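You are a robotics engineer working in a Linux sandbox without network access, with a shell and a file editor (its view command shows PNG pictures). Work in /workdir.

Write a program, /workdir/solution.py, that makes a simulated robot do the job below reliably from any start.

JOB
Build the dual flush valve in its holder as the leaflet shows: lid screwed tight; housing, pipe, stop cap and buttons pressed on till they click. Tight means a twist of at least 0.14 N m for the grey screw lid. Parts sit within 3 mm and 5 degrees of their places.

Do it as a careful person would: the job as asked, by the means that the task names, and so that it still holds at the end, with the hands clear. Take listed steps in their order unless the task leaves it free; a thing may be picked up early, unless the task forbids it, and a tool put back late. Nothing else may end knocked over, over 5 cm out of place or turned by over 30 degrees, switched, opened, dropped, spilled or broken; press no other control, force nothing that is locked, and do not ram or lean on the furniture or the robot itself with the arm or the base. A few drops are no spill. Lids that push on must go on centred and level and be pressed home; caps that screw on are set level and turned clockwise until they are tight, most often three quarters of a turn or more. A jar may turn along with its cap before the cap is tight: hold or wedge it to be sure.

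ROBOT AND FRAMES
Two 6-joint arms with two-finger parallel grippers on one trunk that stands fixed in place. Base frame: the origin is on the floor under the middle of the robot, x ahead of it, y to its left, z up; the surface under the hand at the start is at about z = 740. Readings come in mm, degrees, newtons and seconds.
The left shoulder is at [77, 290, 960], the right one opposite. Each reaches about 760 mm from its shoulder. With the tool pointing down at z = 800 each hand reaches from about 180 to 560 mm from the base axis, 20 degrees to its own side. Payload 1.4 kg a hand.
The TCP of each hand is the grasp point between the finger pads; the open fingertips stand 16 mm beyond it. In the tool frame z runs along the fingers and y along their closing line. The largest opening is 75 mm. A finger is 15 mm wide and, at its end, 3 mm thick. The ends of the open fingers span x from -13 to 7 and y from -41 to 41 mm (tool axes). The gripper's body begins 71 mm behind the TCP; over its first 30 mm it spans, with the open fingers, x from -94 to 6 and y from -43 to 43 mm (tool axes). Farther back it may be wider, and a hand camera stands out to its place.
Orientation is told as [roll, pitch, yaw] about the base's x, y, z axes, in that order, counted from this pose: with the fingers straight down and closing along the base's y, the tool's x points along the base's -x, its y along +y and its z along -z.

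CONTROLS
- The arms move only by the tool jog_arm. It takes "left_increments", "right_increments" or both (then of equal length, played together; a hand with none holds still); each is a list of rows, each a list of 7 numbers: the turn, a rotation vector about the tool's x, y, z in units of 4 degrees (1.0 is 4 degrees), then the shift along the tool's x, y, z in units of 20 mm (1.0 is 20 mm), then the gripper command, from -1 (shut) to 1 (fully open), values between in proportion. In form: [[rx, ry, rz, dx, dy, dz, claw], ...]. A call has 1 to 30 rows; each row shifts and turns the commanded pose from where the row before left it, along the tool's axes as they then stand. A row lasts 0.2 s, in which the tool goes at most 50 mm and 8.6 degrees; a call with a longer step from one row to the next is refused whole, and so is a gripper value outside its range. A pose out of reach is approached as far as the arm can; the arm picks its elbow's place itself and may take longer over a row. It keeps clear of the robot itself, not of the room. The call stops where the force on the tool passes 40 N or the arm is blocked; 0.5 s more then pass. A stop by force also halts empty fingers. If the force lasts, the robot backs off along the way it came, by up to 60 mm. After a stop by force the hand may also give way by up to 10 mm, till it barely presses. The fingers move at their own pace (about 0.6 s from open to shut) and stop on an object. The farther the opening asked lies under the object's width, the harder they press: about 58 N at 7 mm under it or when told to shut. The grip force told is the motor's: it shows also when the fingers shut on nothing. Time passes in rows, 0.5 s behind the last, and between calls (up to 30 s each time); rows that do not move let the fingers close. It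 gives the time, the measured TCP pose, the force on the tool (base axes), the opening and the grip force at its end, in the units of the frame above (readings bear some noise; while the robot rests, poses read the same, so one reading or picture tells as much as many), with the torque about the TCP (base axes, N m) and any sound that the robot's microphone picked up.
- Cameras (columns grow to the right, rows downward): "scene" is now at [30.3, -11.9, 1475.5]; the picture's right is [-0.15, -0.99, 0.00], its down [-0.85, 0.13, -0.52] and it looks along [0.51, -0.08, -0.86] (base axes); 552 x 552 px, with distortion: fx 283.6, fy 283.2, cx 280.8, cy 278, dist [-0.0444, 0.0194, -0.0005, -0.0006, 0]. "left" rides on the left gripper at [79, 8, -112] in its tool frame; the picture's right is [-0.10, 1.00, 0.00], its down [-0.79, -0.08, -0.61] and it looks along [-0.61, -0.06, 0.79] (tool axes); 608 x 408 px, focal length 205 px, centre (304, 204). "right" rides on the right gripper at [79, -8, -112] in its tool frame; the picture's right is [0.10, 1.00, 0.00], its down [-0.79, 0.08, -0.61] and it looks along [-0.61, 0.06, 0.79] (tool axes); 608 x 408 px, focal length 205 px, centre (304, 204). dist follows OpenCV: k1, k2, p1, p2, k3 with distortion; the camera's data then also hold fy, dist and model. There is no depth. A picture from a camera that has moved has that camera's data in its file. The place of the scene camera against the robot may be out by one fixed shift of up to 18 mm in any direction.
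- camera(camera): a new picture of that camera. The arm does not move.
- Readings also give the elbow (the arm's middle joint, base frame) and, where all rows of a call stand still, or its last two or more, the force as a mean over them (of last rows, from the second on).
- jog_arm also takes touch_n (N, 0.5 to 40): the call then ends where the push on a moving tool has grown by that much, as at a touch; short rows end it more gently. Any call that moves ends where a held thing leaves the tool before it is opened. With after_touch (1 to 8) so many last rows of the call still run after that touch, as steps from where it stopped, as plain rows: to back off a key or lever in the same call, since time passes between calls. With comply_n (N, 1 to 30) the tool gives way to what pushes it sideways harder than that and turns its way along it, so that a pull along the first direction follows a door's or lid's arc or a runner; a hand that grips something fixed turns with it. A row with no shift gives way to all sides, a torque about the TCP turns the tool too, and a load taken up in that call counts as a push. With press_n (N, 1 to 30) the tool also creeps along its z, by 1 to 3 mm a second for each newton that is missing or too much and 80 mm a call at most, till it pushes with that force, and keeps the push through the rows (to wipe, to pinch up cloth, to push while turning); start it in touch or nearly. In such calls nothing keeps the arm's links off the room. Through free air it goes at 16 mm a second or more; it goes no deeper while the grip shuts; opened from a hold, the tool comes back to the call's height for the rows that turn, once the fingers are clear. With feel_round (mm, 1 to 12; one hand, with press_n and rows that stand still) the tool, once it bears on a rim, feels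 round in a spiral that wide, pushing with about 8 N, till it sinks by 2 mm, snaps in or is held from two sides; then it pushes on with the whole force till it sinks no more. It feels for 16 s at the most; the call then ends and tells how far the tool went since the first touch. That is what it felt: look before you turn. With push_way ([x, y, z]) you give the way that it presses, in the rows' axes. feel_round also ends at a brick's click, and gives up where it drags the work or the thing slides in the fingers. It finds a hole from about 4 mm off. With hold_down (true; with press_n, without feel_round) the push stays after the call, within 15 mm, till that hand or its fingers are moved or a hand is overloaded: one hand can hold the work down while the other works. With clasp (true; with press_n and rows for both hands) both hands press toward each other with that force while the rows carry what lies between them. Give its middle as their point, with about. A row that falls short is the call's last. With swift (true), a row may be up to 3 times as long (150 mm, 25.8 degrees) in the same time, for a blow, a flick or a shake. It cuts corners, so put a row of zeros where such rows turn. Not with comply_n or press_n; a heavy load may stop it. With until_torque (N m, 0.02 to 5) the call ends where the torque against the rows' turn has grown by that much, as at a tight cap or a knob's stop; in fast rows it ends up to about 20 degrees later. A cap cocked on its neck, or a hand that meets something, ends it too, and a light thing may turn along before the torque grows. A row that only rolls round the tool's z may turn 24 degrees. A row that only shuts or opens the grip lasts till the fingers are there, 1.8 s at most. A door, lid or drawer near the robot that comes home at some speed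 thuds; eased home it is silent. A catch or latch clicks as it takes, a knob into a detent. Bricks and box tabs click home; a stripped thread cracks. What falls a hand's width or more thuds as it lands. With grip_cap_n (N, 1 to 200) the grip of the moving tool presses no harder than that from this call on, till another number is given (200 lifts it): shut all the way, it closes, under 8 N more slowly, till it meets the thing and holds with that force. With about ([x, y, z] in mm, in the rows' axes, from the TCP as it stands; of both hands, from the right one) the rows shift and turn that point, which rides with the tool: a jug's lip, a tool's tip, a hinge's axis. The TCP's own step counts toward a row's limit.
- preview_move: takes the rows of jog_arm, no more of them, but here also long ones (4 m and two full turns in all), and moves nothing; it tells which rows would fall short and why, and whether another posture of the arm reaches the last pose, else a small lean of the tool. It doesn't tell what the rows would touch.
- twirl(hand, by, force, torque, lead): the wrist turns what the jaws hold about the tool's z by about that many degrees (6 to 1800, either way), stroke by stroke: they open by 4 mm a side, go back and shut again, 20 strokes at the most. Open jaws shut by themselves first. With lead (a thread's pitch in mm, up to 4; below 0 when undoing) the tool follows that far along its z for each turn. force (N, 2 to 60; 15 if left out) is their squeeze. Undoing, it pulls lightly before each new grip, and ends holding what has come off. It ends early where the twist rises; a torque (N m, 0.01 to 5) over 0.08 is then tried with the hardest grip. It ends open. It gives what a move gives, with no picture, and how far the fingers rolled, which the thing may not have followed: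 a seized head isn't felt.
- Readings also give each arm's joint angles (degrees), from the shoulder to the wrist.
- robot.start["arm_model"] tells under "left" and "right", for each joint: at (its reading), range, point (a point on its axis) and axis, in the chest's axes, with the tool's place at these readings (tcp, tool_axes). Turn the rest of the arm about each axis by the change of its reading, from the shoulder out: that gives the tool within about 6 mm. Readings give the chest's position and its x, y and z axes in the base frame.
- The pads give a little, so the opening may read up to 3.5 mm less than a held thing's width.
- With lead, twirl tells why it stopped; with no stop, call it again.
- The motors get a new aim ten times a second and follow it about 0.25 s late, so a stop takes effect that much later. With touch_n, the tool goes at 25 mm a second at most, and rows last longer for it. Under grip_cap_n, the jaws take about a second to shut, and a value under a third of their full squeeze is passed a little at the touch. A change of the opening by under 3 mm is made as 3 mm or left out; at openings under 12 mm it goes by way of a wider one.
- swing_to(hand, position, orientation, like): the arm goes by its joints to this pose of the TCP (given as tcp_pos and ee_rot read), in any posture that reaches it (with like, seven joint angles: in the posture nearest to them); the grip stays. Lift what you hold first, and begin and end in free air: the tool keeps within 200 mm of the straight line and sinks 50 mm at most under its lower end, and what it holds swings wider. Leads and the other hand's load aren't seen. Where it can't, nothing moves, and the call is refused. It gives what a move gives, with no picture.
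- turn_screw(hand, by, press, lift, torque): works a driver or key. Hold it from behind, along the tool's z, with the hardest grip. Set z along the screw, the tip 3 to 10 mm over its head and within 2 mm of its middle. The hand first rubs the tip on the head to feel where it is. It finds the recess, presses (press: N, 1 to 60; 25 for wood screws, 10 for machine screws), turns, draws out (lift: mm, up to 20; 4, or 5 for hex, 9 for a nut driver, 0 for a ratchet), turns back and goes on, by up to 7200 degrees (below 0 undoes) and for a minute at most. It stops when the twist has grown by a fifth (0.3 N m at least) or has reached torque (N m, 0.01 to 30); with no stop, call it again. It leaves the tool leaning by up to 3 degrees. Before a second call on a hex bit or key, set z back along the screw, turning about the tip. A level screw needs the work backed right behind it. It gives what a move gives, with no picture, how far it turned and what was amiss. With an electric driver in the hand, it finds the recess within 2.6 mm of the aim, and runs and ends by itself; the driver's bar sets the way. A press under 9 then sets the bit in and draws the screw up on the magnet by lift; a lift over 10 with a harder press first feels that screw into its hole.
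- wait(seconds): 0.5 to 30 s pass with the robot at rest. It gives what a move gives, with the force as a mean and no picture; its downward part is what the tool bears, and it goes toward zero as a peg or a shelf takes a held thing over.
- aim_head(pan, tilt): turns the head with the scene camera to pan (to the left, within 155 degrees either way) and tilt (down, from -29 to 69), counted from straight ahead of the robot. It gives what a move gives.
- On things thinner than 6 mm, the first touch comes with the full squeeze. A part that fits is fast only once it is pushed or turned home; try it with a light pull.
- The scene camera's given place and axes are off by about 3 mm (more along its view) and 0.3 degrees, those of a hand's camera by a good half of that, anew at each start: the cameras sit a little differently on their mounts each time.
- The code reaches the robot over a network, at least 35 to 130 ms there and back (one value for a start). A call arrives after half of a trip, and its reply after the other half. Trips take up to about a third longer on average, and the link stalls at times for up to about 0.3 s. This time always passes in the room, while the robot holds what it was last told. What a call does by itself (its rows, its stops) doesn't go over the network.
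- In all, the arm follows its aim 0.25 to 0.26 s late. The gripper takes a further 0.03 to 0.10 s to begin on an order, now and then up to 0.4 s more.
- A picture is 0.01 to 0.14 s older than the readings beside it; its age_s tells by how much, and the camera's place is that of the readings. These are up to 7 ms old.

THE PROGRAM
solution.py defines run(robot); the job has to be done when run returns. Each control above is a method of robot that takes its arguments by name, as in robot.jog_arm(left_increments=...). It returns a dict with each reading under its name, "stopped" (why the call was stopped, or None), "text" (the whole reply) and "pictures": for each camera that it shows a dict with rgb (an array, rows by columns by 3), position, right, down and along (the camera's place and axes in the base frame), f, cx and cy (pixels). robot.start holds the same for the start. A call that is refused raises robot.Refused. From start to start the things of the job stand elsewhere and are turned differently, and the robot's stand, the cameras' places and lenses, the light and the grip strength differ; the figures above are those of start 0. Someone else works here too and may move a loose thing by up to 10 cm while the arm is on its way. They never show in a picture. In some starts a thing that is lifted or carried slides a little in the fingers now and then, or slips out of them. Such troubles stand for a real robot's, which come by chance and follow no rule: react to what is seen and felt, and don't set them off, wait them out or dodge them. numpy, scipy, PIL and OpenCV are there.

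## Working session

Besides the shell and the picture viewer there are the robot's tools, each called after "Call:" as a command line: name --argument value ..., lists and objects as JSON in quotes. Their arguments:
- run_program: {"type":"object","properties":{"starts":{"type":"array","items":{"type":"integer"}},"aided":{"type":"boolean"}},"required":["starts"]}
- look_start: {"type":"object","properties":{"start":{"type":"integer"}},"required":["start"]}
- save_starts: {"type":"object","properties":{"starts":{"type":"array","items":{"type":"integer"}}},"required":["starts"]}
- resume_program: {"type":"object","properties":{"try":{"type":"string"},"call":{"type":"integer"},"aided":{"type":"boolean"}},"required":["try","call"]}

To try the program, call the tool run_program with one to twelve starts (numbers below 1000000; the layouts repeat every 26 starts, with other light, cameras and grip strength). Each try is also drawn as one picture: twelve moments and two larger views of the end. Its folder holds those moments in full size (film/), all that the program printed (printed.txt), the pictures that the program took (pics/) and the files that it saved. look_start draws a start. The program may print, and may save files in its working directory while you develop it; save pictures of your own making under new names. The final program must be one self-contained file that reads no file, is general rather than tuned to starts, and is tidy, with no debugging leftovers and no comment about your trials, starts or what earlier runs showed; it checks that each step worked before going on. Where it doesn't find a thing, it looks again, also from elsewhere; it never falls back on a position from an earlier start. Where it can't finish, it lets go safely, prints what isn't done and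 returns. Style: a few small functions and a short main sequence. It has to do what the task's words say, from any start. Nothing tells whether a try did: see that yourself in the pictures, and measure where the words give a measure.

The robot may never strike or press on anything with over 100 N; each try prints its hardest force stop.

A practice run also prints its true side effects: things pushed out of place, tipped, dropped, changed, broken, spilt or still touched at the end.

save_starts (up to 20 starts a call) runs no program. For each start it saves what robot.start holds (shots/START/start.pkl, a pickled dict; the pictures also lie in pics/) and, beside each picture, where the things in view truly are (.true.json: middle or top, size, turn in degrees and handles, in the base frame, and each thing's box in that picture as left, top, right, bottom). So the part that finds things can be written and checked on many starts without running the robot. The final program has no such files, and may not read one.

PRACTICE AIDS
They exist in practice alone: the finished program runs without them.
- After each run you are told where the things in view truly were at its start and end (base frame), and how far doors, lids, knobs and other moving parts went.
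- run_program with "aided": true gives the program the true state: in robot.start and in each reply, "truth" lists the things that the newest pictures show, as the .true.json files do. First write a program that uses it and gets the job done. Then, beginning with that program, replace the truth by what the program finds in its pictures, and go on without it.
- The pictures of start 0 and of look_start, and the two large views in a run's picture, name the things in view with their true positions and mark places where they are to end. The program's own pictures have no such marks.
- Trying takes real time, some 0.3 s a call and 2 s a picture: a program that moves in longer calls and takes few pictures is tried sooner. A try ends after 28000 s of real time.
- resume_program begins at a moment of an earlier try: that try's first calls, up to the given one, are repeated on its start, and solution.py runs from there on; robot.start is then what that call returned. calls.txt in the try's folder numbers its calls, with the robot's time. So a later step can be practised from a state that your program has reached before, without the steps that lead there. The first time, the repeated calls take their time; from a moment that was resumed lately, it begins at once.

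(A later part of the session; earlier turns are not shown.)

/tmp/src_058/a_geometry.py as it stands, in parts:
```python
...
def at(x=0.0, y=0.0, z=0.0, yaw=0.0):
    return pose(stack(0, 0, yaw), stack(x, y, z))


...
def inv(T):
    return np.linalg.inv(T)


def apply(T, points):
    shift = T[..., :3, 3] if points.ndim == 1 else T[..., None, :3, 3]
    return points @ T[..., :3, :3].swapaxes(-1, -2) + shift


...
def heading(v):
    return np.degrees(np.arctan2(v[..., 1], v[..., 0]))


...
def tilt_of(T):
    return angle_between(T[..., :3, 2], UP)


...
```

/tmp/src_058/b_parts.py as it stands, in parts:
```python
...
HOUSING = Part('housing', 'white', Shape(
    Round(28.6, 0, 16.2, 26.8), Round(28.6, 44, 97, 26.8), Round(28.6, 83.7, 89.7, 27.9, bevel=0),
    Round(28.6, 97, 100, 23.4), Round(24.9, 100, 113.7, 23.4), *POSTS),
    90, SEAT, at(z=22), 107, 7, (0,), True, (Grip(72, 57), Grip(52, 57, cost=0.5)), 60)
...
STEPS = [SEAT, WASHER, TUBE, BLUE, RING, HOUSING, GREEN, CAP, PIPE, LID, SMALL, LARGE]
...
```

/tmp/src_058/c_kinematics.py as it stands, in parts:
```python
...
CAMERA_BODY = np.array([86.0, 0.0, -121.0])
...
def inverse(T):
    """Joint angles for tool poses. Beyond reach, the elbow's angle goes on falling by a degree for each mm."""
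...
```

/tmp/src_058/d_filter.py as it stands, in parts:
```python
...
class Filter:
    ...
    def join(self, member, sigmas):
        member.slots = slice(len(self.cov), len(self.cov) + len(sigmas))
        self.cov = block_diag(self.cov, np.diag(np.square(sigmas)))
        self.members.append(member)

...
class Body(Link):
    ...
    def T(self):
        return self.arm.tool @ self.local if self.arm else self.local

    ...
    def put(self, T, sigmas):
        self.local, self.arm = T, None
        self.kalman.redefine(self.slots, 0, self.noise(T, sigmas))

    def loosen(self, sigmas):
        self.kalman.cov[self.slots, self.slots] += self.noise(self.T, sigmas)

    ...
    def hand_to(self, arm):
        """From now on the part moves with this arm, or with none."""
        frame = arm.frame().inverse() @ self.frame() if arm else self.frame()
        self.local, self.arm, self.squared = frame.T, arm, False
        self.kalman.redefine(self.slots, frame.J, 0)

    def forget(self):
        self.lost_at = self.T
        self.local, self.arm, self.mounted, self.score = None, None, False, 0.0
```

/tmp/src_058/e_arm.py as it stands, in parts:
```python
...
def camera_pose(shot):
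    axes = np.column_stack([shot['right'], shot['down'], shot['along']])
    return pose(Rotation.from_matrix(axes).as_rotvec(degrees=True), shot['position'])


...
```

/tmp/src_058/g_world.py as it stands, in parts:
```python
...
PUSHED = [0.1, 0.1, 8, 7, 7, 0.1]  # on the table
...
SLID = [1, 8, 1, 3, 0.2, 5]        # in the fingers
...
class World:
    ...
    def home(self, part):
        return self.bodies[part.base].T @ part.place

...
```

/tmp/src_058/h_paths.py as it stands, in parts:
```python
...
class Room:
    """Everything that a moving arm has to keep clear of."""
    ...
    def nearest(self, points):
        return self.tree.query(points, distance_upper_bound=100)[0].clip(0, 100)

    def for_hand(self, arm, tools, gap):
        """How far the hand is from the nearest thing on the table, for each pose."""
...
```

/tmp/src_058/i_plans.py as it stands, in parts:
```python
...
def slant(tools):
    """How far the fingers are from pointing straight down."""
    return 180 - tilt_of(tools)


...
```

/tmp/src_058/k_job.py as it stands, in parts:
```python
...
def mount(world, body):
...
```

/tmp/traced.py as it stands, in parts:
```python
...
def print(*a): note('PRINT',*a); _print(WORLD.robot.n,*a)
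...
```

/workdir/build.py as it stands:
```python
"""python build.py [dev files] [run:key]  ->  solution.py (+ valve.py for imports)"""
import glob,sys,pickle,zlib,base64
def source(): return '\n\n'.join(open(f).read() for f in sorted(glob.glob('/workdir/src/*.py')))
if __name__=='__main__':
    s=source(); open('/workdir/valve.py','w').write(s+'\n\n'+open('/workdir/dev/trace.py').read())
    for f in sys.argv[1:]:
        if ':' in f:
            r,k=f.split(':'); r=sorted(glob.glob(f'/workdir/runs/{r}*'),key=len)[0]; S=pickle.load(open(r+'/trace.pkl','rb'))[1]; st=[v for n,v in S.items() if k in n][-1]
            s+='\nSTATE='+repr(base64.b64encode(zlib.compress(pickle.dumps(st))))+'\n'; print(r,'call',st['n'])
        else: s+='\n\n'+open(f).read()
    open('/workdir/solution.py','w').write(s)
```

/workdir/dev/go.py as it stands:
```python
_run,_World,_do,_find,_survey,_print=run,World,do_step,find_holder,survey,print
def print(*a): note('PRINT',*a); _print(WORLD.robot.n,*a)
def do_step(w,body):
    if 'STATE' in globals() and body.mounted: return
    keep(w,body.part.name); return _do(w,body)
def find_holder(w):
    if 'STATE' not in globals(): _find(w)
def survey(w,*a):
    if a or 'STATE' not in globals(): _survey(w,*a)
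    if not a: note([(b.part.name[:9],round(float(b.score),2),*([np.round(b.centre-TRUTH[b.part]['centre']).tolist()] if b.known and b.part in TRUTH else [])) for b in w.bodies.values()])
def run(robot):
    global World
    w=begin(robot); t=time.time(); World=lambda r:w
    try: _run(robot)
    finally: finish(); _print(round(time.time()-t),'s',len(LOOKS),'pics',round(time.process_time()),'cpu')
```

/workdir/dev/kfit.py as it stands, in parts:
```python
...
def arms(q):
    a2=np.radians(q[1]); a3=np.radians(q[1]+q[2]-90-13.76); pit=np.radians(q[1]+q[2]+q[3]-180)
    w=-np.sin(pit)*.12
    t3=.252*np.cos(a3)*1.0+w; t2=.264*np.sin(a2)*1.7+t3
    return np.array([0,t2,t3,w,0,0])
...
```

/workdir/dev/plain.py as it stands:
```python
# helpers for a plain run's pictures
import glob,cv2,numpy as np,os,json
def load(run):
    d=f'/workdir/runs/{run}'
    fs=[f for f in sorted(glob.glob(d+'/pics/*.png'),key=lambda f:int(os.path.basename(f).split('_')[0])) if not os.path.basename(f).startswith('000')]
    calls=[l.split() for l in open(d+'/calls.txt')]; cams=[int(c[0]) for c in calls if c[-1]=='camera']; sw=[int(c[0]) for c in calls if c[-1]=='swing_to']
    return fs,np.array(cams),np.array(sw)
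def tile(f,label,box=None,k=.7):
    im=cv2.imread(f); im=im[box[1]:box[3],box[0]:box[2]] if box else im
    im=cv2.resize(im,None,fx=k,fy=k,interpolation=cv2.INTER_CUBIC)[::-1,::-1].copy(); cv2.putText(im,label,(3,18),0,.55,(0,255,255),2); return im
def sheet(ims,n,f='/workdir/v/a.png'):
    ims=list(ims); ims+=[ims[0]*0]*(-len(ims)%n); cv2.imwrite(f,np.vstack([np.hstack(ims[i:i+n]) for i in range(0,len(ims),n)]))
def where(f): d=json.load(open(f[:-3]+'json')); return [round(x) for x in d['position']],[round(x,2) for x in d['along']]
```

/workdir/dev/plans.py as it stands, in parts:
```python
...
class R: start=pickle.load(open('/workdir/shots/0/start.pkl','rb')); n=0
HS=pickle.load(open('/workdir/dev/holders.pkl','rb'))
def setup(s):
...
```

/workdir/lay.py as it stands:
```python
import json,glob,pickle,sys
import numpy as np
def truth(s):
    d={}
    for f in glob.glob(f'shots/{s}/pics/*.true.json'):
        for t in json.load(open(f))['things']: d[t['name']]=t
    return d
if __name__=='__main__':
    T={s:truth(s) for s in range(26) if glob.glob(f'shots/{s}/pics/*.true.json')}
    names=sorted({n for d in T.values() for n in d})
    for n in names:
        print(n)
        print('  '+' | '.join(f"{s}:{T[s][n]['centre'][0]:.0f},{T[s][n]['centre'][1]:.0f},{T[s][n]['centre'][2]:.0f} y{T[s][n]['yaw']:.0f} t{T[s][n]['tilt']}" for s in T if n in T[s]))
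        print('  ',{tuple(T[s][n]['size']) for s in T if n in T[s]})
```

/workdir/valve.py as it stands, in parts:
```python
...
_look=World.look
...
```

```bash
cd /workdir; cmp solution.py /tmp/solution_058.py && echo same; python - <<'E'
import sys; sys.path.insert(0,'dev')
from plain import *
fs,cams,sw=load('058_start200')
print(sw)
for f,c in zip(fs,cams):
    if c>200: print(c,os.path.basename(f),where(f))
E
sed -n 225,310p runs/058_start200/calls.txt | awk '{printf "%s:%s:%s ", $1,$2,substr($4,1,3)}'
```

```text
same
[ 75 107 114 155 189 243 294]
203 238_right.png ([416, -120, 900], [0.43, -0.44, -0.79])
205 240_right.png ([403, 26, 1035], [0.28, -0.51, -0.82])
208 243_right.png ([410, 23, 1022], [0.27, -0.5, -0.82])
218 254_right.png ([409, 24, 1019], [0.27, -0.49, -0.83])
228 265_right.png ([409, 25, 1020], [0.27, -0.49, -0.83])
236 274_right.png ([409, 23, 1019], [0.27, -0.48, -0.83])
239 277_right.png ([411, 24, 1007], [0.26, -0.49, -0.83])
244 282_right.png ([408, 25, 978], [0.26, -0.51, -0.82])
246 284_right.png ([407, 25, 1028], [0.26, -0.51, -0.82])
250 289_left.png ([294, 283, 958], [0.0, 0.19, -0.98])
253 292_left.png ([293, 284, 933], [0.0, 0.19, -0.98])
257 296_left.png ([293, 286, 914], [-0.01, 0.18, -0.98])
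263 303_left.png ([231, 205, 883], [0.44, 0.81, -0.4])
269 310_left.png ([398, 271, 944], [-0.48, 0.13, -0.87])
272 313_left.png ([389, 279, 921], [-0.48, 0.12, -0.87])
276 317_left.png ([382, 281, 903], [-0.48, 0.14, -0.86])
279 320_left.png ([384, 278, 943], [-0.46, 0.14, -0.88])
282 323_left.png ([438, -52, 862], [0.3, -0.95, 0.13])
299 342_right.png ([392, -123, 975], [0.67, -0.45, -0.6])
304 347_right.png ([420, -217, 1017], [0.59, 0.29, -0.75])
306 349_right.png ([439, -170, 1021], [-0.04, 0.58, -0.81])
308 351_right.png ([411, -246, 1022], [0.39, -0.27, -0.88])
310 353_right.png ([448, -224, 1002], [0.72, 0.3, -0.63])
312 356_right.png ([321, -57, 1023], [-0.12, 0.49, -0.86])
314 358_right.png ([566, -197, 980], [-0.3, 0.81, -0.51])
316 360_right.png ([316, -266, 1024], [0.19, 0.49, -0.85])
318 362_right.png ([481, -309, 1016], [0.32, 0.57, -0.76])
320 364_right.png ([299, -467, 1024], [0.46, 0.21, -0.86])
322 366_right.png ([437, -499, 1010], [0.58, 0.4, -0.71])
325 370_left.png ([301, 146, 1017], [0.39, 0.07, -0.92])
327 372_left.png ([416, 98, 989], [0.63, 0.28, -0.73])
329 374_left.png ([310, 333, 1020], [0.27, 0.32, -0.91])
331 376_left.png ([443, 258, 990], [0.47, 0.51, -0.72])
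334 379_right.png ([292, -56, 1028], [0.48, 0.17, -0.86])
336 382_right.png ([382, -18, 993], [0.81, -0.07, -0.59])
338 384_right.png ([296, -250, 1026], [0.49, -0.14, -0.86])
340 386_right.png ([434, -200, 1012], [0.63, -0.31, -0.72])
342 388_right.png ([299, -437, 1025], [0.26, -0.45, -0.86])
344 390_right.png ([461, -368, 1013], [0.44, -0.55, -0.71])
347 393_left.png ([321, 168, 1015], [-0.02, -0.43, -0.9])
349 396_left.png ([473, 256, 987], [0.22, -0.68, -0.7])
351 398_left.png ([310, 363, 1020], [0.28, -0.33, -0.9])
353 400_left.png ([454, 411, 996], [0.42, -0.49, -0.77])
225:540.1:jog 226:542.7:jog 227:545.3:jog 228:545.4:cam 229:548.7:jog 230:551.4:jog 231:554.0:jog 232:556.6:jog 233:559.2:jog 234:561.8:jog 235:564.4:jog 236:564.5:cam 237:566.4:jog 238:567.6:jog 239:567.7:cam 240:570.2:jog 241:576.2:jog 242:577.4:jog 243:578.2:swi 244:578.3:cam 245:581.3:jog 246:581.4:cam 247:605.8:jog 248:612.6:jog 249:614.6:jog 250:614.7:cam 251:617.0:jog 252:619.6:jog 253:619.8:cam 254:623.5:jog 255:626.1:jog 256:628.8:jog 257:628.9:cam 258:631.0:jog 259:633.1:jog 260:634.2:jog 261:660.9:jog 262:663.9:jog 263:664.0:cam 264:666.1:jog 265:668.1:jog 266:669.1:jog 267:694.1:jog 268:696.3:jog 269:696.4:cam 270:698.7:jog 271:701.4:jog 272:701.5:cam 273:705.0:jog 274:707.6:jog 275:710.2:jog 276:710.3:cam 277:712.6:jog 278:714.6:jog 279:714.7:cam 280:723.5:jog 281:725.9:jog 282:726.0:cam 283:729.7:jog 284:732.3:jog 285:735.2:jog 286:738.0:jog 287:740.8:jog 288:743.6:jog 289:746.4:jog 290:749.2:jog 291:752.2:jog 292:755.0:jog 293:756.3:jog 294:757.1:swi 295:759.1:jog 296:767.5:jog 297:769.5:jog 298:774.3:jog 299:774.4:cam 300:776.7:jog 301:777.7:jog 302:779.7:jog 303:783.4:jog 304:783.5:cam 305:791.2:jog 306:791.3:cam 307:803.2:jog 308:803.3:cam 309:812.1:jog 310:812.2:cam 
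```

View /workdir/runs/058_start200/film.png

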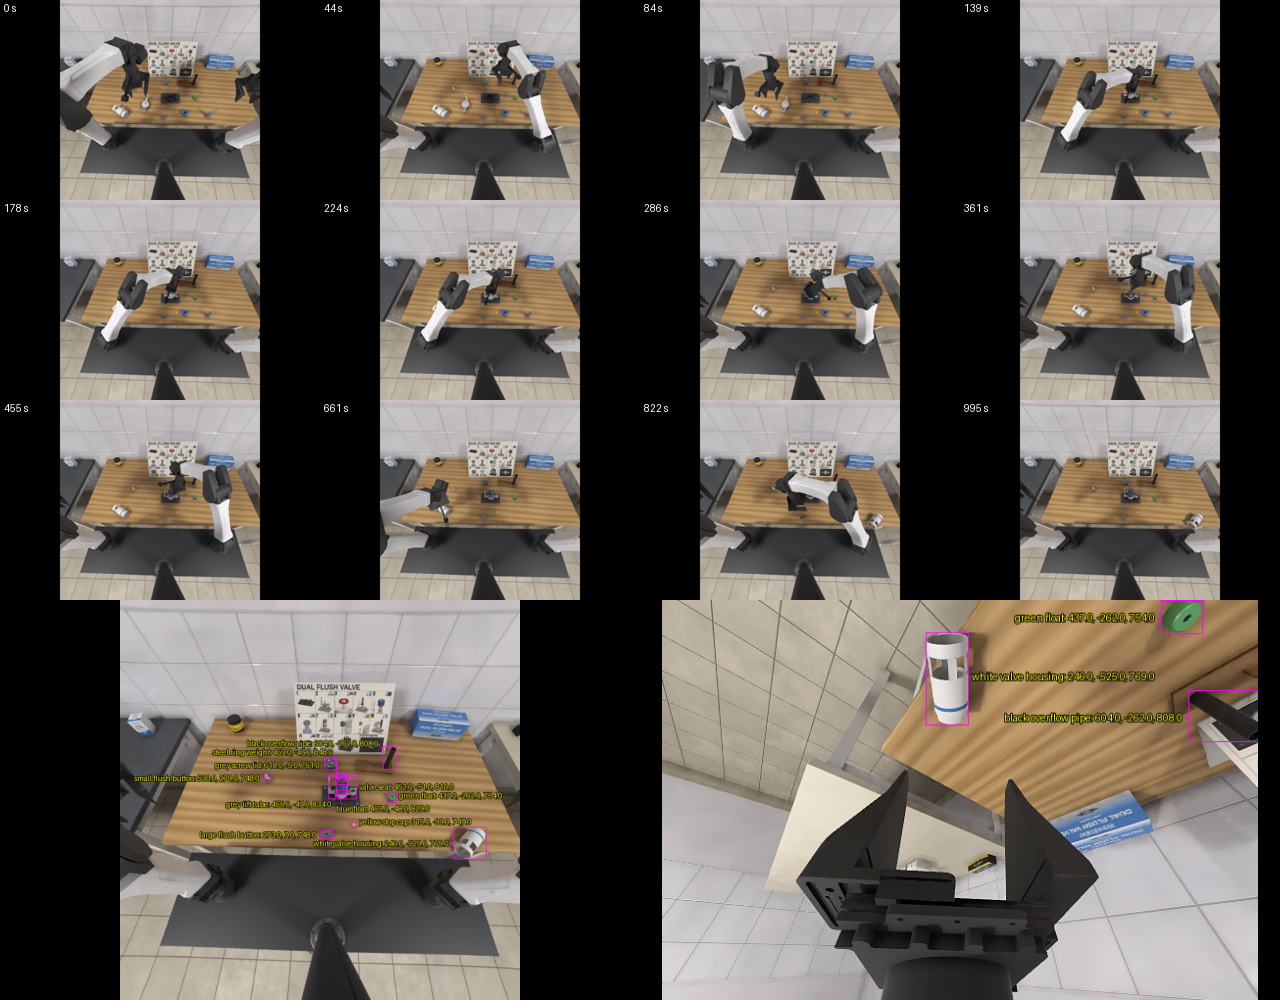

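```bash
cd /workdir; python - <<'E'
import sys; sys.path.insert(0,'dev')
from plain import *
fs,cams,sw=load('058_start200')
idx=[i for i,c in enumerate(cams) if 246<=c<=308 or c in (320,342)]
sheet([tile(fs[i],str(cams[i]),None,.62) for i in idx],4)
E
```

```text
(no output)
```

View /workdir/v/a.png

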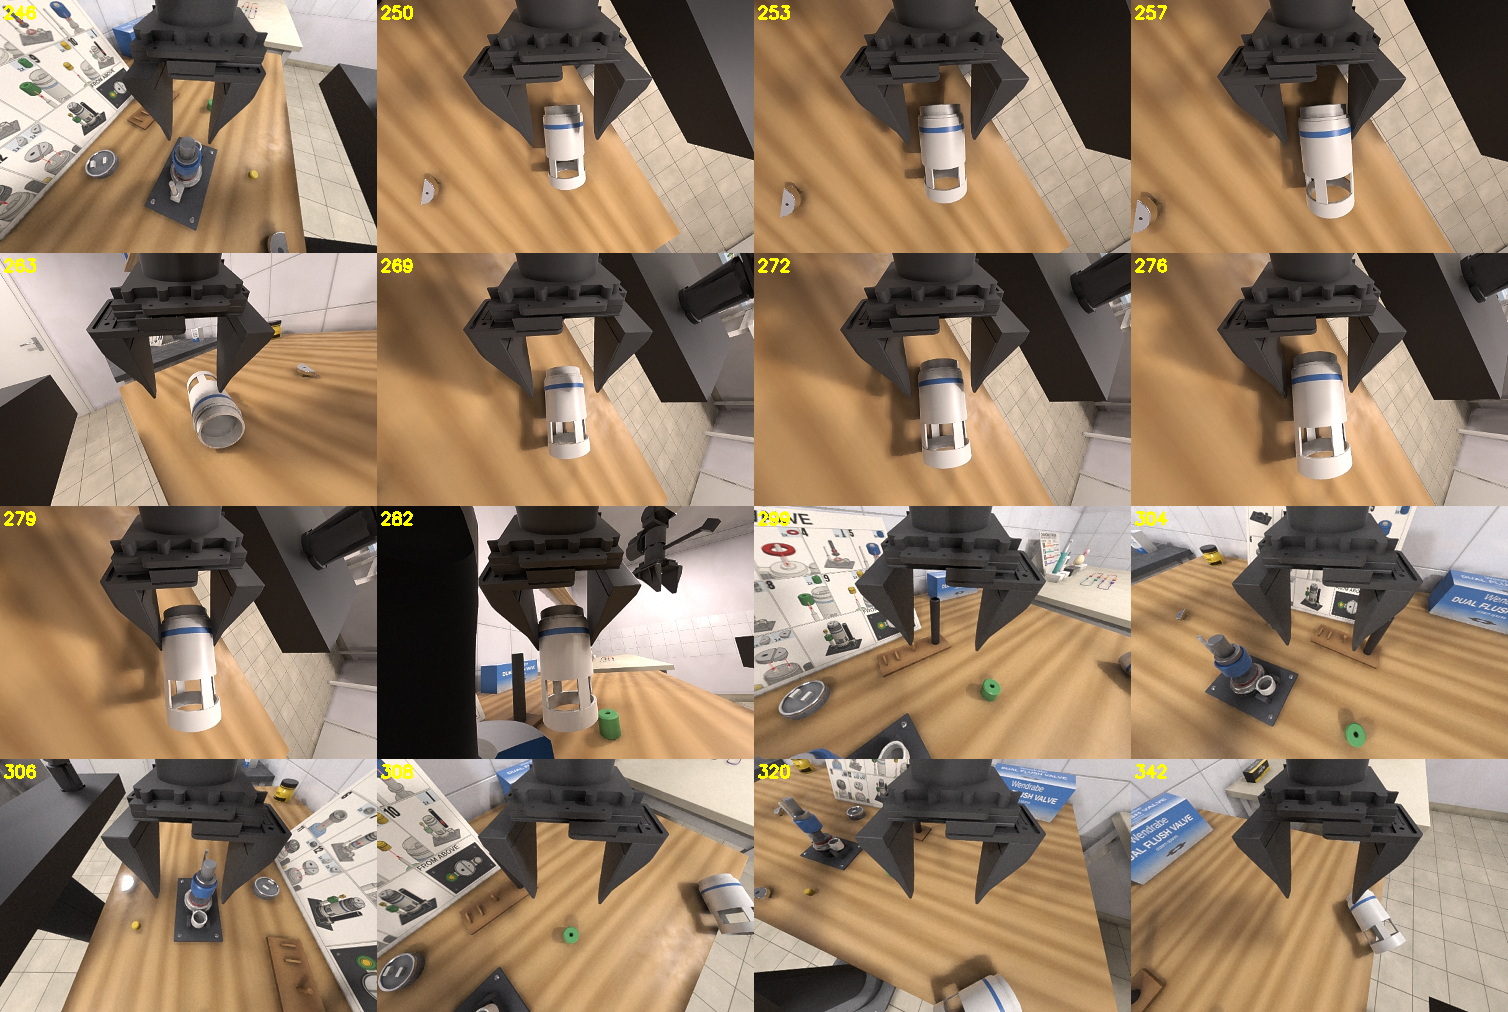

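```bash
cd /workdir; python - <<'E'
import sys; sys.path.insert(0,'dev')
from plain import *
fs,cams,sw=load('058_start192')
print(sw)
calls=[l.split() for l in open('runs/058_start192/calls.txt')]
for s in sw:
    print(s,' '.join(c[-1][:3] for c in calls[s-4:s+7]), '|', [os.path.basename(f) for f,c in zip(fs,cams) if c<s][-1])
E
sed -n 1,104p src/c_kinematics.py
```

```text
[ 72 102 107 123 192 227 259 360 364 423 467 509 532 571 594 603 612 621
 630 639 648 657 666 674 679 684 740 793]
72 jog jog jog swi cam jog cam jog jog jog cam | 086_left.png
102 jog jog jog swi jog jog jog jog swi cam jog | 120_right.png
107 jog jog jog swi cam jog cam jog jog jog jog | 120_right.png
123 cam jog jog swi jog jog jog jog cam jog jog | 147_right.png
192 jog jog jog swi cam jog cam jog cam jog jog | 221_right.png
227 jog jog jog swi cam jog cam jog jog cam jog | 258_right.png
259 cam jog jog swi cam jog cam jog jog jog cam | 295_left.png
360 cam jog jog swi jog jog jog swi jog jog jog | 402_right.png
364 jog jog jog swi jog jog jog jog cam jog jog | 402_right.png
423 jog jog jog swi cam jog cam jog cam jog jog | 466_left.png
467 jog jog jog swi cam jog cam jog jog cam jog | 511_left.png
509 jog jog jog swi cam jog cam jog jog jog cam | 555_right.png
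532 jog jog jog swi jog jog jog jog cam jog jog | 579_left.png
571 jog jog jog swi cam jog cam jog jog jog cam | 619_right.png
594 jog jog jog swi jog jog jog jog jog jog jog | 631_left.png
603 jog jog jog swi jog jog jog jog jog jog jog | 631_left.png
612 jog jog jog swi jog jog jog jog jog jog jog | 631_left.png
621 jog jog jog swi jog jog jog jog jog jog jog | 631_left.png
630 jog jog jog swi jog jog jog jog jog jog jog | 631_left.png
639 jog jog jog swi jog jog jog jog jog jog jog | 631_left.png
648 jog jog jog swi jog jog jog jog jog jog jog | 631_left.png
657 jog jog jog swi jog jog jog jog jog jog jog | 631_left.png
666 jog jog jog swi jog jog jog jog jog jog jog | 631_left.png
674 jog jog jog swi jog jog jog jog swi jog jog | 631_left.png
679 jog jog jog swi jog jog jog jog swi jog jog | 631_left.png
684 jog jog jog swi jog jog cam jog cam jog jog | 631_left.png
740 jog jog jog swi cam jog cam jog jog jog cam | 792_left.png
793 jog jog jog swi cam jog cam jog | 846_right.png
# ---------------------------------------------------------------- arm and gripper

JOINT_AXES = np.eye(3)[[2, 1, 1, 1, 0, 2]]
LINKS = [np.eye(4), at(x=20), at(z=264) @ pitched(-90), at(245, 0, 60) @ pitched(-90), at(z=-74), np.eye(4)]
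WRIST_TO_TOOL = at(-44, 0, -166.3) @ pitched(180)
LOWEST = np.array([-125, -86, 19, -87, -87, -117])
HIGHEST = np.array([125, 116, 160, 87, 87, 117])
STIFFNESS = np.array([80, 80, 80, 10, 10, 10]) * 1000 * RAD  # N mm for each degree
WIDEST = 75.0

# The gripper in slices along the tool's z: its least x, its greatest x and half its width or a finger's thickness.
SLICES, BACKS, FRONTS, THICKNESS = np.array([
    (-240, -80, -10, 34), (-180, -79, -11, 34), (-130, -77, -12, 34), (-86, -76, -12, 34), (-85, -92, 2, 46),
    (-72, -95, 7, 24), (-50, -96, 7, 23), (-42, -70, 7, 18), (-30, -51, 7, 13), (-10, -30, 6.5, 6.5), (0, -20, 6, 4.5),
    (16, -6, 4.5, 2.5)]).T
TRUNK = Shape(box(-100, 166, -442, 442, 700, 859), *[Round(70, 700, 1080, x=60, y=y) for y in (-300, 300)])
CAMERA_BODY = np.array([86.0, 0.0, -121.0])
PAD = np.array([-2.0, 0.0, 10.0])  # the middle of the finger pads
FINGERTIP = np.array([(4.5, 0, 16), (-6, 0, 16), (-20, 0, 0)])


class FingerOutline:
    """The outline of the two fingers as their camera sees it: up the pad's far edge and down the finger's back."""

    CORNERS = np.array([(-44.3, 2.2, -28.2), (-19.3, 0.1, -3.2), (-5.3, -0.1, 12.8), (10.1, -0.6, 12.8),
                        (6.7, 5.4, -3.2), (7.2, 6.7, -13.2), (7.7, 14.4, -33.2), (7.7, 21.2, -49.2)])
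    cloud = np.zeros((0, 3))

    def __init__(self, gap):
        finger = self.CORNERS + [0, gap / 2, 0]
        sides = [*zip(finger, finger[1:]), *zip(finger[1:] * [1, -1, 1], finger * [1, -1, 1])]
        self.rows = np.vstack([stack(*(a + (b - a) * spaced(length(b - a))).T, *(b - a)) for a, b in sides])

    def outline(self, eye):
        points, along = self.rows[:, :3], self.rows[:, 3:]
        return points, unit(np.cross(along, eye - points)), np.ones(len(points), bool)


def lifted(T, height):
    """A tool's pose drawn back upwards, but square to the fingers' closing line."""
    closing = T[..., :3, 1]
    return pose(shift=np.asarray(height)[..., None] * unit(UP - closing * closing[..., 2:])) @ T


def joint_frames(q):
    """Poses of the six joints and of the tool, from the foot of the arm."""
    frames, T = [], np.eye(4)
    for i, link in enumerate(LINKS):
        T = T @ link @ pose(q[..., i, None] * JOINT_AXES[i])
        frames.append(T)
    return frames + [T @ WRIST_TO_TOOL]


def forward(q):
    return joint_frames(q)[-1]


def jacobian(q):
    """Twist of the tool, in its own axes, for a degree of each joint."""
    *frames, tool = joint_frames(q)
    return np.column_stack([adjoint(inv(T) @ tool)[:, :3] @ axis for T, axis in zip(frames, JOINT_AXES)])


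def inverse(T):
    """Joint angles for tool poses. Beyond reach, the elbow's angle goes on falling by a degree for each mm."""
    wrist = T @ inv(WRIST_TO_TOOL)
    azimuth = heading(wrist[..., :3, 3])
    W = at(yaw=-azimuth) @ wrist
    pitch = np.arctan2(W[..., 0, 2], W[..., 2, 2])
    lean, roll = -np.arcsin(W[..., 1, 2].clip(-1, 1)), np.arctan2(W[..., 1, 0], W[..., 1, 1])
    r, z = W[..., 0, 3] - 20 + 74 * np.sin(pitch), W[..., 2, 3] + 74 * np.cos(pitch)
    span, upper, lower = np.hypot(r, z), 264, np.hypot(245, 60)
    bend = np.arccos(((span ** 2 - upper ** 2 - lower ** 2) / (2 * upper * lower)).clip(-1, 1))
    shoulder = np.arctan2(r, z) - np.arctan2(lower * np.sin(bend), upper + lower * np.cos(bend))
    elbow = bend + np.arctan2(60, 245) - RAD * np.maximum(span - upper - lower, 0)
    return stack(azimuth, *np.degrees([shoulder, elbow, pitch + np.pi - shoulder - elbow, lean, roll]))


def leeway(q):
    """Degrees to the nearest joint limit; those of a nearly straight elbow count for less."""
    return np.minimum((q - LOWEST) / [1, 1, 3, 1, 1, 1], HIGHEST - q).min(-1)


def gripper_distance(p, gap):
    """Distance from the gripper, roughly, of points in the tool's frame."""
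    x, y, z = p[..., 0], np.abs(p[..., 1]), p[..., 2]
    outer = np.interp(z, SLICES, THICKNESS + gap / 2 * (SLICES > -80))
    across = np.maximum(y - outer, np.minimum(gap / 2 - y, z + 57))
    along = np.maximum(x - np.interp(z, SLICES, FRONTS), 0.7 * (np.interp(z, SLICES, BACKS) - x))
    return np.maximum(np.maximum(across, along), np.maximum(z - 16, -240 - z))


def hand_distance(p, gap, side):
    """The same for the gripper together with its camera and the camera's stalk."""
    p = p - [0, 8 * side, 0]
    stalk = np.maximum(np.hypot(p[..., 1], p[..., 2] + 116) - 8, np.abs(p[..., 0] - 35) - 50)
    return np.minimum(gripper_distance(p + [0, 8 * side, 0], gap), np.minimum(stalk, length(p - CAMERA_BODY) - 19))


def hand_corners(gap):
    """The hand's outermost points."""
    y = THICKNESS + gap / 2 * (SLICES > -80)
    corners = [stack(x, side * y, SLICES) for x in (BACKS, (BACKS + FRONTS) / 2, FRONTS) for side in (-1, 1)]
    return np.vstack(corners + [CAMERA_BODY + [(x, y, z) for x, z in ((2.5, 16.5), (17, -2.5)) for y in (-20, 20)]])
```

```bash
cd /workdir; python - <<'E'
import sys; sys.path.insert(0,'dev')
from plain import *
fs,cams,sw=load('058_start192')
idx=[i for i,c in enumerate(cams) if 335<=c<=380]
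sheet([tile(fs[i],str(cams[i]),None,.62) for i in idx],4)
for i in idx: print(cams[i],os.path.basename(fs[i]),where(fs[i]))
E
sed -n 352,372p runs/058_start192/calls.txt | awk '{printf "%s:%s:%s ", $1,$2,substr($4,1,3)}'
```

```text
335 379_right.png ([436, -129, 841], [0.44, 0.88, 0.16])
345 389_right.png ([433, -131, 844], [0.44, 0.88, 0.16])
354 399_right.png ([434, -132, 843], [0.44, 0.88, 0.15])
357 402_right.png ([434, -133, 836], [0.45, 0.88, 0.16])
369 414_left.png ([313, -200, 814], [0.45, -0.89, 0.04])
375 421_left.png ([309, -198, 791], [0.45, -0.89, 0.03])
352:876.6:jog 353:879.2:jog 354:879.4:cam 355:881.4:jog 356:882.9:jog 357:883.0:cam 358:885.1:jog 359:889.3:jog 360:890.3:swi 361:891.5:jog 362:892.6:jog 363:893.7:jog 364:894.7:swi 365:896.8:jog 366:904.6:jog 367:911.4:jog 368:916.5:jog 369:916.6:cam 370:918.4:jog 371:921.3:jog 372:923.9:jog 
```

View /workdir/v/a.png

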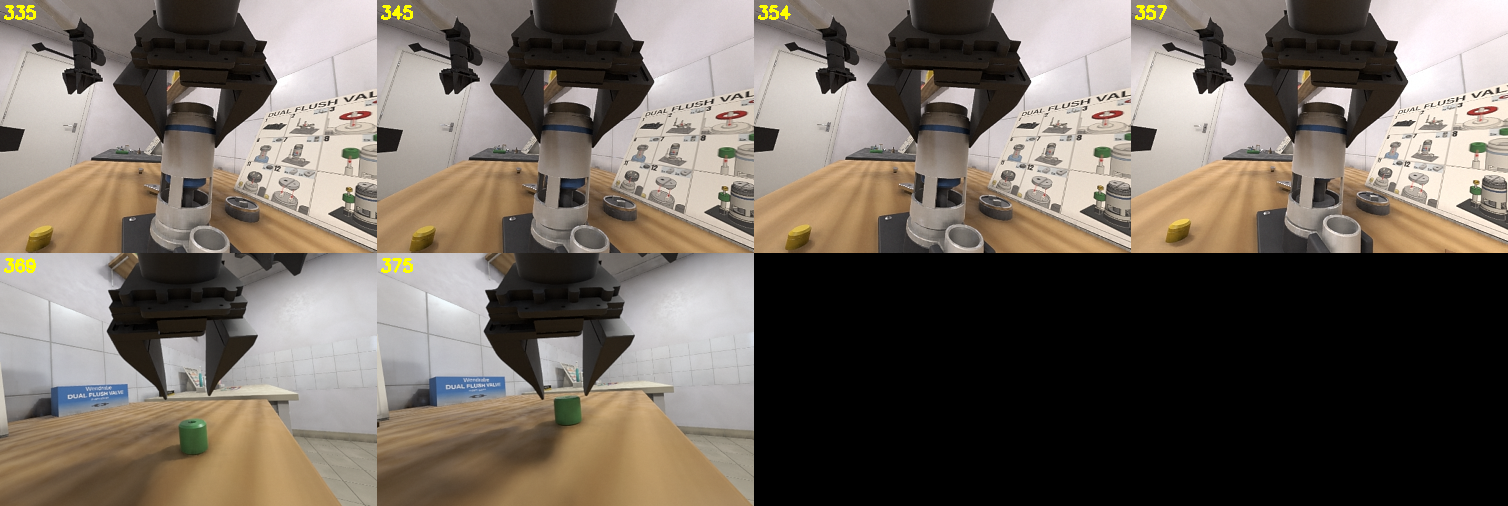

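```bash
cd /workdir; cat > dev/rests.py <<'E'
_plan2,_set_down2=plan,set_down; LAST={}
def plan(w,body):
    g,rest=_plan2(w,body); LAST['g'],LAST['rest']=g,rest; return g,rest
def set_down(w,body,rest,*a):
    g,arm=LAST['g'],body.arm; room=Room(w); ch=g.T@body.local
    if LAST['rest'] is rest:
        c=room.for_hand(arm,np.array([rest@g.T,rest@inv(body.local)]),arm.gap+14); cam=room.nearest(apply(np.array([rest@g.T,rest@inv(body.local)]),CAMERA_BODY))-19
        _print('rest',body.part.name,'roll change',round(float(heading(ch[:3,0]))),'tilt',round(float(tilt_of(ch))),'clear planned/actual',c.round(),'camera',cam.round())
    return _set_down2(w,body,rest,*a)
_do3=do_step
def do_step(w,body):
    if STEPS.index(body.part)>STEPS.index(HOUSING): return
    return _do3(w,body)
E
python build.py dev/trace.py dev/go.py dev/rests.py; grep -n "^18 \|^8 \|^12 " /tmp/plans_new.txt
```

```text
9:8 seat:r0 wash:r15 tube:r30 blue:r30 weig:r7^10 hous:l58=>r40/52 gree:r0 cap:r23 pipe:r23 lid:l51(r7,90) smal:r7 larg:r7 92
13:12 seat:r7 wash:r7 tube:r38 blue:r30 weig:r0^10 hous:l30=>l40/52 gree:r7 cap:r7 pipe:r15 lid:r7(r7,90) smal:r7>r7 larg:r7 73
19:18 seat:l15 wash:r30 tube:r7 blue:r7 weig:r7^10 hous:l45 gree:r15^20 cap:r15 pipe:r23 lid:l42>r7(r7,105) smal:l38>r7 larg:r15 76
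```

Call:
run_program --starts '[200,174,146]' --aided true

```text
start 200: the program ran to its end; ended at 627 s after 259 calls; force stops 0; side effects: none; picture: runs/059_start200/film.png
truly, at the start (base frame, mm): valve seat middle [370.0, 153.0, 798.0], turned 173.0 degrees; red seal washer middle [614.0, -148.0, 758.0], turned -98.0 degrees; grey lift tube middle [288.0, -336.0, 788.0], turned 134.0 degrees; blue float middle [308.0, -160.0, 755.0], turned 130.0 degrees; steel ring weight middle [481.0, -183.0, 744.0], turned 124.0 degrees; green float middle [446.0, -261.0, 754.0], turned 6.0 degrees; white valve housing middle [307.0, 338.0, 768.0], turned -121.0 degrees; black overflow pipe middle [597.0, -260.0, 808.0], turned -98.0 degrees; yellow stop cap middle [315.0, -99.0, 747.0], turned 61.0 degrees; grey screw lid middle [618.0, -5.0, 751.0], turned 41.0 degrees; large flush button middle [273.0, 7.0, 748.0], turned -169.0 degrees; small flush button middle [530.0, 279.0, 748.0], turned 129.0 degrees
truly, at the end (base frame, mm): valve seat middle [447.0, -53.0, 806.0], turned -90.0 degrees; grey lift tube middle [447.0, -50.0, 830.0], turned 56.0 degrees; green float middle [446.0, -261.0, 754.0], turned 6.0 degrees; white valve housing middle [447.0, -50.0, 828.0], turned 180.0 degrees; black overflow pipe middle [597.0, -260.0, 808.0], turned -98.0 degrees; yellow stop cap middle [315.0, -99.0, 747.0], turned 61.0 degrees; grey screw lid middle [618.0, -5.0, 751.0], turned 41.0 degrees; large flush button middle [273.0, 7.0, 748.0], turned -169.0 degrees; small flush button middle [530.0, 279.0, 748.0], turned 129.0 degrees
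259 The valve is built.
599 s 73 pics 145 cpu

start 174: the program ran to its end; ended at 517 s after 220 calls; force stops 0; side effects: none; picture: runs/059_start174/film.png
truly, at the start (base frame, mm): valve seat middle [370.0, 153.0, 798.0], turned 173.0 degrees; red seal washer middle [614.0, -148.0, 758.0], turned -98.0 degrees; grey lift tube middle [288.0, -336.0, 788.0], turned 134.0 degrees; blue float middle [308.0, -160.0, 755.0], turned 130.0 degrees; steel ring weight middle [481.0, -183.0, 744.0], turned 124.0 degrees; green float middle [446.0, -261.0, 754.0], turned 6.0 degrees; white valve housing middle [306.0, 338.0, 768.0], turned -121.0 degrees; black overflow pipe middle [597.0, -260.0, 808.0], turned -98.0 degrees; yellow stop cap middle [315.0, -99.0, 747.0], turned 61.0 degrees; grey screw lid middle [618.0, -5.0, 751.0], turned 41.0 degrees; large flush button middle [273.0, 7.0, 748.0], turned -169.0 degrees; small flush button middle [530.0, 280.0, 748.0], turned 129.0 degrees; peg board middle [605.0, -205.0, 757.0], turned -98.0 degrees
truly, at the end (base frame, mm): valve seat middle [447.0, -52.0, 806.0], turned -90.0 degrees; grey lift tube middle [447.0, -49.0, 830.0], turned 58.0 degrees; green float middle [446.0, -261.0, 754.0], turned 6.0 degrees; white valve housing middle [447.0, -49.0, 828.0], turned -180.0 degrees; black overflow pipe middle [597.0, -260.0, 808.0], turned -98.0 degrees; yellow stop cap middle [315.0, -99.0, 747.0], turned 61.0 degrees; grey screw lid middle [618.0, -5.0, 751.0], turned 41.0 degrees; large flush button middle [273.0, 7.0, 748.0], turned -169.0 degrees; small flush button middle [530.0, 280.0, 748.0], turned 129.0 degrees
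220 The valve is built.
504 s 71 pics 140 cpu

start 146: the program ran to its end; ended at 828 s after 315 calls; force stops 0; side effects: valve housing on the floor; picture: runs/059_start146/film.png
truly, at the start (base frame, mm): valve seat middle [610.0, 36.0, 798.0], turned 115.0 degrees; red seal washer middle [594.0, -190.0, 758.0], turned -115.0 degrees; grey lift tube middle [386.0, -276.0, 788.0], turned 93.0 degrees; blue float middle [400.0, -100.0, 755.0], turned 1.0 degrees; steel ring weight middle [338.0, -415.0, 744.0], turned -169.0 degrees; green float middle [638.0, -424.0, 754.0], turned -26.0 degrees; white valve housing middle [446.0, 129.0, 768.0], turned -31.0 degrees; black overflow pipe middle [545.0, -292.0, 808.0], turned -115.0 degrees; yellow stop cap middle [405.0, -412.0, 747.0], turned -29.0 degrees; grey screw lid middle [313.0, -81.0, 751.0], turned 4.0 degrees; small flush button middle [420.0, 15.0, 748.0], turned -140.0 degrees; peg board middle [569.0, -242.0, 757.0], turned -115.0 degrees
truly, at the end (base frame, mm): valve seat middle [497.0, -103.0, 806.0], turned -90.0 degrees; red seal washer middle [496.0, -100.0, 780.0], turned -60.0 degrees; grey lift tube middle [497.0, -100.0, 830.0], turned 109.0 degrees; blue float middle [497.0, -99.0, 825.0], turned 175.0 degrees; steel ring weight middle [497.0, -99.0, 845.0], turned -86.0 degrees; green float middle [638.0, -424.0, 754.0], turned -26.0 degrees; black overflow pipe middle [545.0, -292.0, 808.0], turned -115.0 degrees; yellow stop cap middle [405.0, -412.0, 747.0], turned -29.0 degrees; grey screw lid middle [313.0, -81.0, 751.0], turned 4.0 degrees; large flush button middle [705.0, 242.0, 748.0], turned 119.0 degrees; small flush button middle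 [420.0, 15.0, 748.0], turned -140.0 degrees
rest valve seat roll change 0 tilt 0 clear planned/actual [25. 25.] camera [30. 30.]
rest housing roll change 0 tilt 0 clear planned/actual [25. 25.] camera [81. 81.]
237 Trying again: the housing is not where it was.
254 Trying again: stopped in row 9 (right hand): the held thing left the tool; the commanded pose is now the measured one.
311 Stopped: the housing was not found.
315 Not done: housing, green float, stop cap, overflow pipe, screw lid, small button, large button
774 s 101 pics 262 cpu
```

```bash
cd /workdir; awk '/== state housing/,0' runs/059_start146/trace.txt | cut -c1-200 | head -50; cat dev/show.py | head -30
```

```text
214 p66 == state housing
214 p66 plan housing right tilt 90 [ 0.  0. 81.] [ 419.6 -557.2]
216 p67    look housing 0.78 base None gap 72 err [-10.7   4.    0.3] true [446.0, 129.0, 768.0] 90 -31.00
219 p68    look housing 0.75 base None gap 72 err [-10.7   3.9   0.3] true [446.0, 129.0, 768.0] 90 -31.00
221 p69    look housing 0.76 base None gap 72 err [-9.9  4.2  0.4] true [445.0, 128.0, 768.0] 90 -32.00
223 p69   shut 0 -> 56.60
225 p70    look housing 0.76 base None gap 57 err [-10.6   4.2   0.2] true [442.0, 125.0, 794.0] 90 54.00
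228 p71    look housing 0.82 base None gap 57 err [-8.1  3.6  2.6] true [375.0, -587.0, 797.0] 90 -57.00
234 p71 plan housing right tilt 45 [ 0.   0.  80.8] False
237 p72    look housing 0.05 base None gap 71 err [-44.4  68.8  -0.7] true [415.0, -654.0, 769.0] 90 -61.00
237 p72 PRINT Trying again: the housing is not where it was.
242 p73 plan housing right tilt 45 [-0.   0.  80.8] False
244 p74    look housing 0.77 base None gap 75 err [-7.7  3.2  0.3] true [415.0, -654.0, 769.0] 90 -61.00
247 p75    look housing 0.78 base None gap 75 err [-7.6  3.2  0.3] true [415.0, -654.0, 769.0] 90 -61.00
249 p76    look housing 0.79 base None gap 75 err [-7.7  3.4  0.4] true [415.0, -654.0, 769.0] 90 -61.00
250 p76   shut 0 -> 56.90
252 p77    look housing 0.78 base None gap 57 err [-8.1  2.7  0.6] true [414.0, -651.0, 800.0] 90 -61.00
253 p77    said ['stopped in row 9 (right hand): the held thing left the tool; the commanded pose is now the measured one']
254 p77 PRINT Trying again: stopped in row 9 (right hand): the held thing left the tool; the commanded pose is now the measured one.
255 p77    said ['heard: thud']
256 p77    said ['heard: thud']
311 p101 PRINT Stopped: the housing was not found.
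315 p101 PRINT Not done: housing, green float, stop cap, overflow pipe, screw lid, small button, large button
"""python dev/show.py RUN i j k ... [-z]: overlays of a traced try's looks -> v/a.png (-z: zoom on the handled part, -r: raw beside)"""
import sys,glob; sys.path.insert(0,'/workdir')
from valve import *
import valve
def load(run):
    r=sorted(glob.glob(f'/workdir/runs/{run}*'),key=len)[0]; L,S=pickle.load(open(r+'/trace.pkl','rb'))
    class R: start=pickle.load(open('/workdir/shots/0/start.pkl','rb')); n=0
    return World(R),L,S
def shot_of(l): return {**l['shot'],'rgb':cv2.imdecode(l['jpg'],1)[...,::-1].copy()}
def draw(w,l,k=1.0,zoom=0,raw=False,label=''):
    restore(w,l['state']); a=w.arms[l['arm']=='right']; shot=shot_of(l); pic=Picture(shot,a); cam=a.tool@a.mount.local
    im=cv2.resize(shot['rgb'][...,::-1],None,fx=k,fy=k,interpolation=cv2.INTER_CUBIC)
    for b in [] if raw else w.known():
        e=pic.edges(b.shape,inv(cam)@b.T,w.others([b],cam))
        for u,o in zip(e.pixels,e.outer):
            if o or k>2: cv2.circle(im,tuple(int(x) for x in ((u+.5)*k-.5)*16),8,(0,255,0) if o else (255,0,255),-1,cv2.LINE_AA,4)
        s=l['scores'].get(b.part.name)
        if len(e.pixels) and not zoom: cv2.putText(im,b.part.name.replace('valve ','')[:5]+(' %.2f'%s if s is not None else ''),tuple(int(x*k) for x in e.pixels.max(0)),0,.4,(255,255,255),1,cv2.LINE_AA)
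    if zoom:
        b=[b for b in w.known() if b.part.name==l['body']]
        c=pic.project(apply(inv(cam),b[0].T[:3,3])) if b else np.array([304,180])
        im=cv2.getRectSubPix(im,(zoom,zoom),tuple(float(x) for x in np.clip(c,60,[548,348])*k))
    im=im[::-1,::-1].copy() if zoom else im
    cv2.putText(im,label,(3,14),0,.5,(0,255,255),1,cv2.LINE_AA); return im
def sheet(ims,n,f='/workdir/v/a.png'):
    ims=list(ims); ims+=[ims[0]*0]*(-len(ims)%n); cv2.imwrite(f,np.vstack([np.hstack(ims[i:i+n]) for i in range(0,len(ims),n)]))
if __name__=='__main__':
    w,L,S=load(sys.argv[1]); ids=[j for a in sys.argv[2:] if a[0]!='-' for j in (range(int(a.split('-')[0]),int(a.split('-')[-1])+1))]
    raws=(True,False) if '-r' in sys.argv else (True,) if '-R' in sys.argv else (False,)
    if '-z' in sys.argv: sheet([draw(w,L[i-1],2.6,400,r,str(i)) for i in ids for r in raws],min(4,len(ids)*len(raws)))
```

```bash
cd /workdir; python build.py; cat > dev/r200.py <<'E'
import sys; sys.path[:0]=['/workdir','/workdir/dev']
from plans import *
from plain import load
from PIL import Image
fs,cams,sw=load('058_start200'); F=dict(zip(cams,fs))
def shot(c):
    d=json.load(open(F[c][:-3]+'json')); d['rgb']=np.array(Image.open(F[c]).convert('RGB')); return d
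w=setup(18); a=w.arms[0]
for p in STEPS[:5]: w.bodies[p].put(w.home(p),[1]*6); w.bodies[p].mounted=True
def goto(c,gap):
    s=shot(c); a.q=inverse(inv(a.nominal)@camera_pose(s)@inv(a.mount.local)); a.gap=gap; return s
goto(282,57); room=Room(w); T=a.tool
print('tool',T[:3,3],'slant',slant(T),'heading',heading(T[:3,2]),'camera',apply(T,CAMERA_BODY))
for dx in (-10,0,10): print(dx,[round(float(room.for_hand(a,(at(dx,dy,-36)@T)[None],71)[0])) for dy in (-10,0,10)])
h=w.bodies[HOUSING]; h.forget(); h.lost_at=None
def look(c,gap,**k):
    s=goto(c,gap); s.setdefault('f',s.get('focal',205)); w.robot=type('R',(),{'camera':lambda self,camera:{'pictures':{camera:s}}})()
    return valve._look(w,a,**k).get(h)
def roll(): L=inv(a.tool)@h.T; return round(float(heading(inv(L)[:3,1]))%90)
look(269,73,seek=[h]); print(269,h.known,roll())
for c in (272,276): print(c,look(c,73,doubts={h:PUSHED}),roll())
h.hand_to(a); a.load=h; h.loosen([2,1,3,.25,3,.25]); 
for c in (279,282): print(c,look(c,57,doubts={h:SLID}),roll(),'tilt',tilt_of(h.T))
E
python dev/r200.py
```

```text
tool [ 480.4 -183.9  874.3] slant 59.856970040037766 heading -69.28994583974804 camera [427.3 -46.  860.7]
-10 [-16, -18, -13]
0 [-17, -16, -16]
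10 [-17, -16, -15]
269 True 18
272 0.7403188724208128 18
276 0.7681513521456388 17
279 0.719080258167308 18 tilt 90.24817996186825
282 0.696024173797129 18 tilt 1.8974342790696603
```

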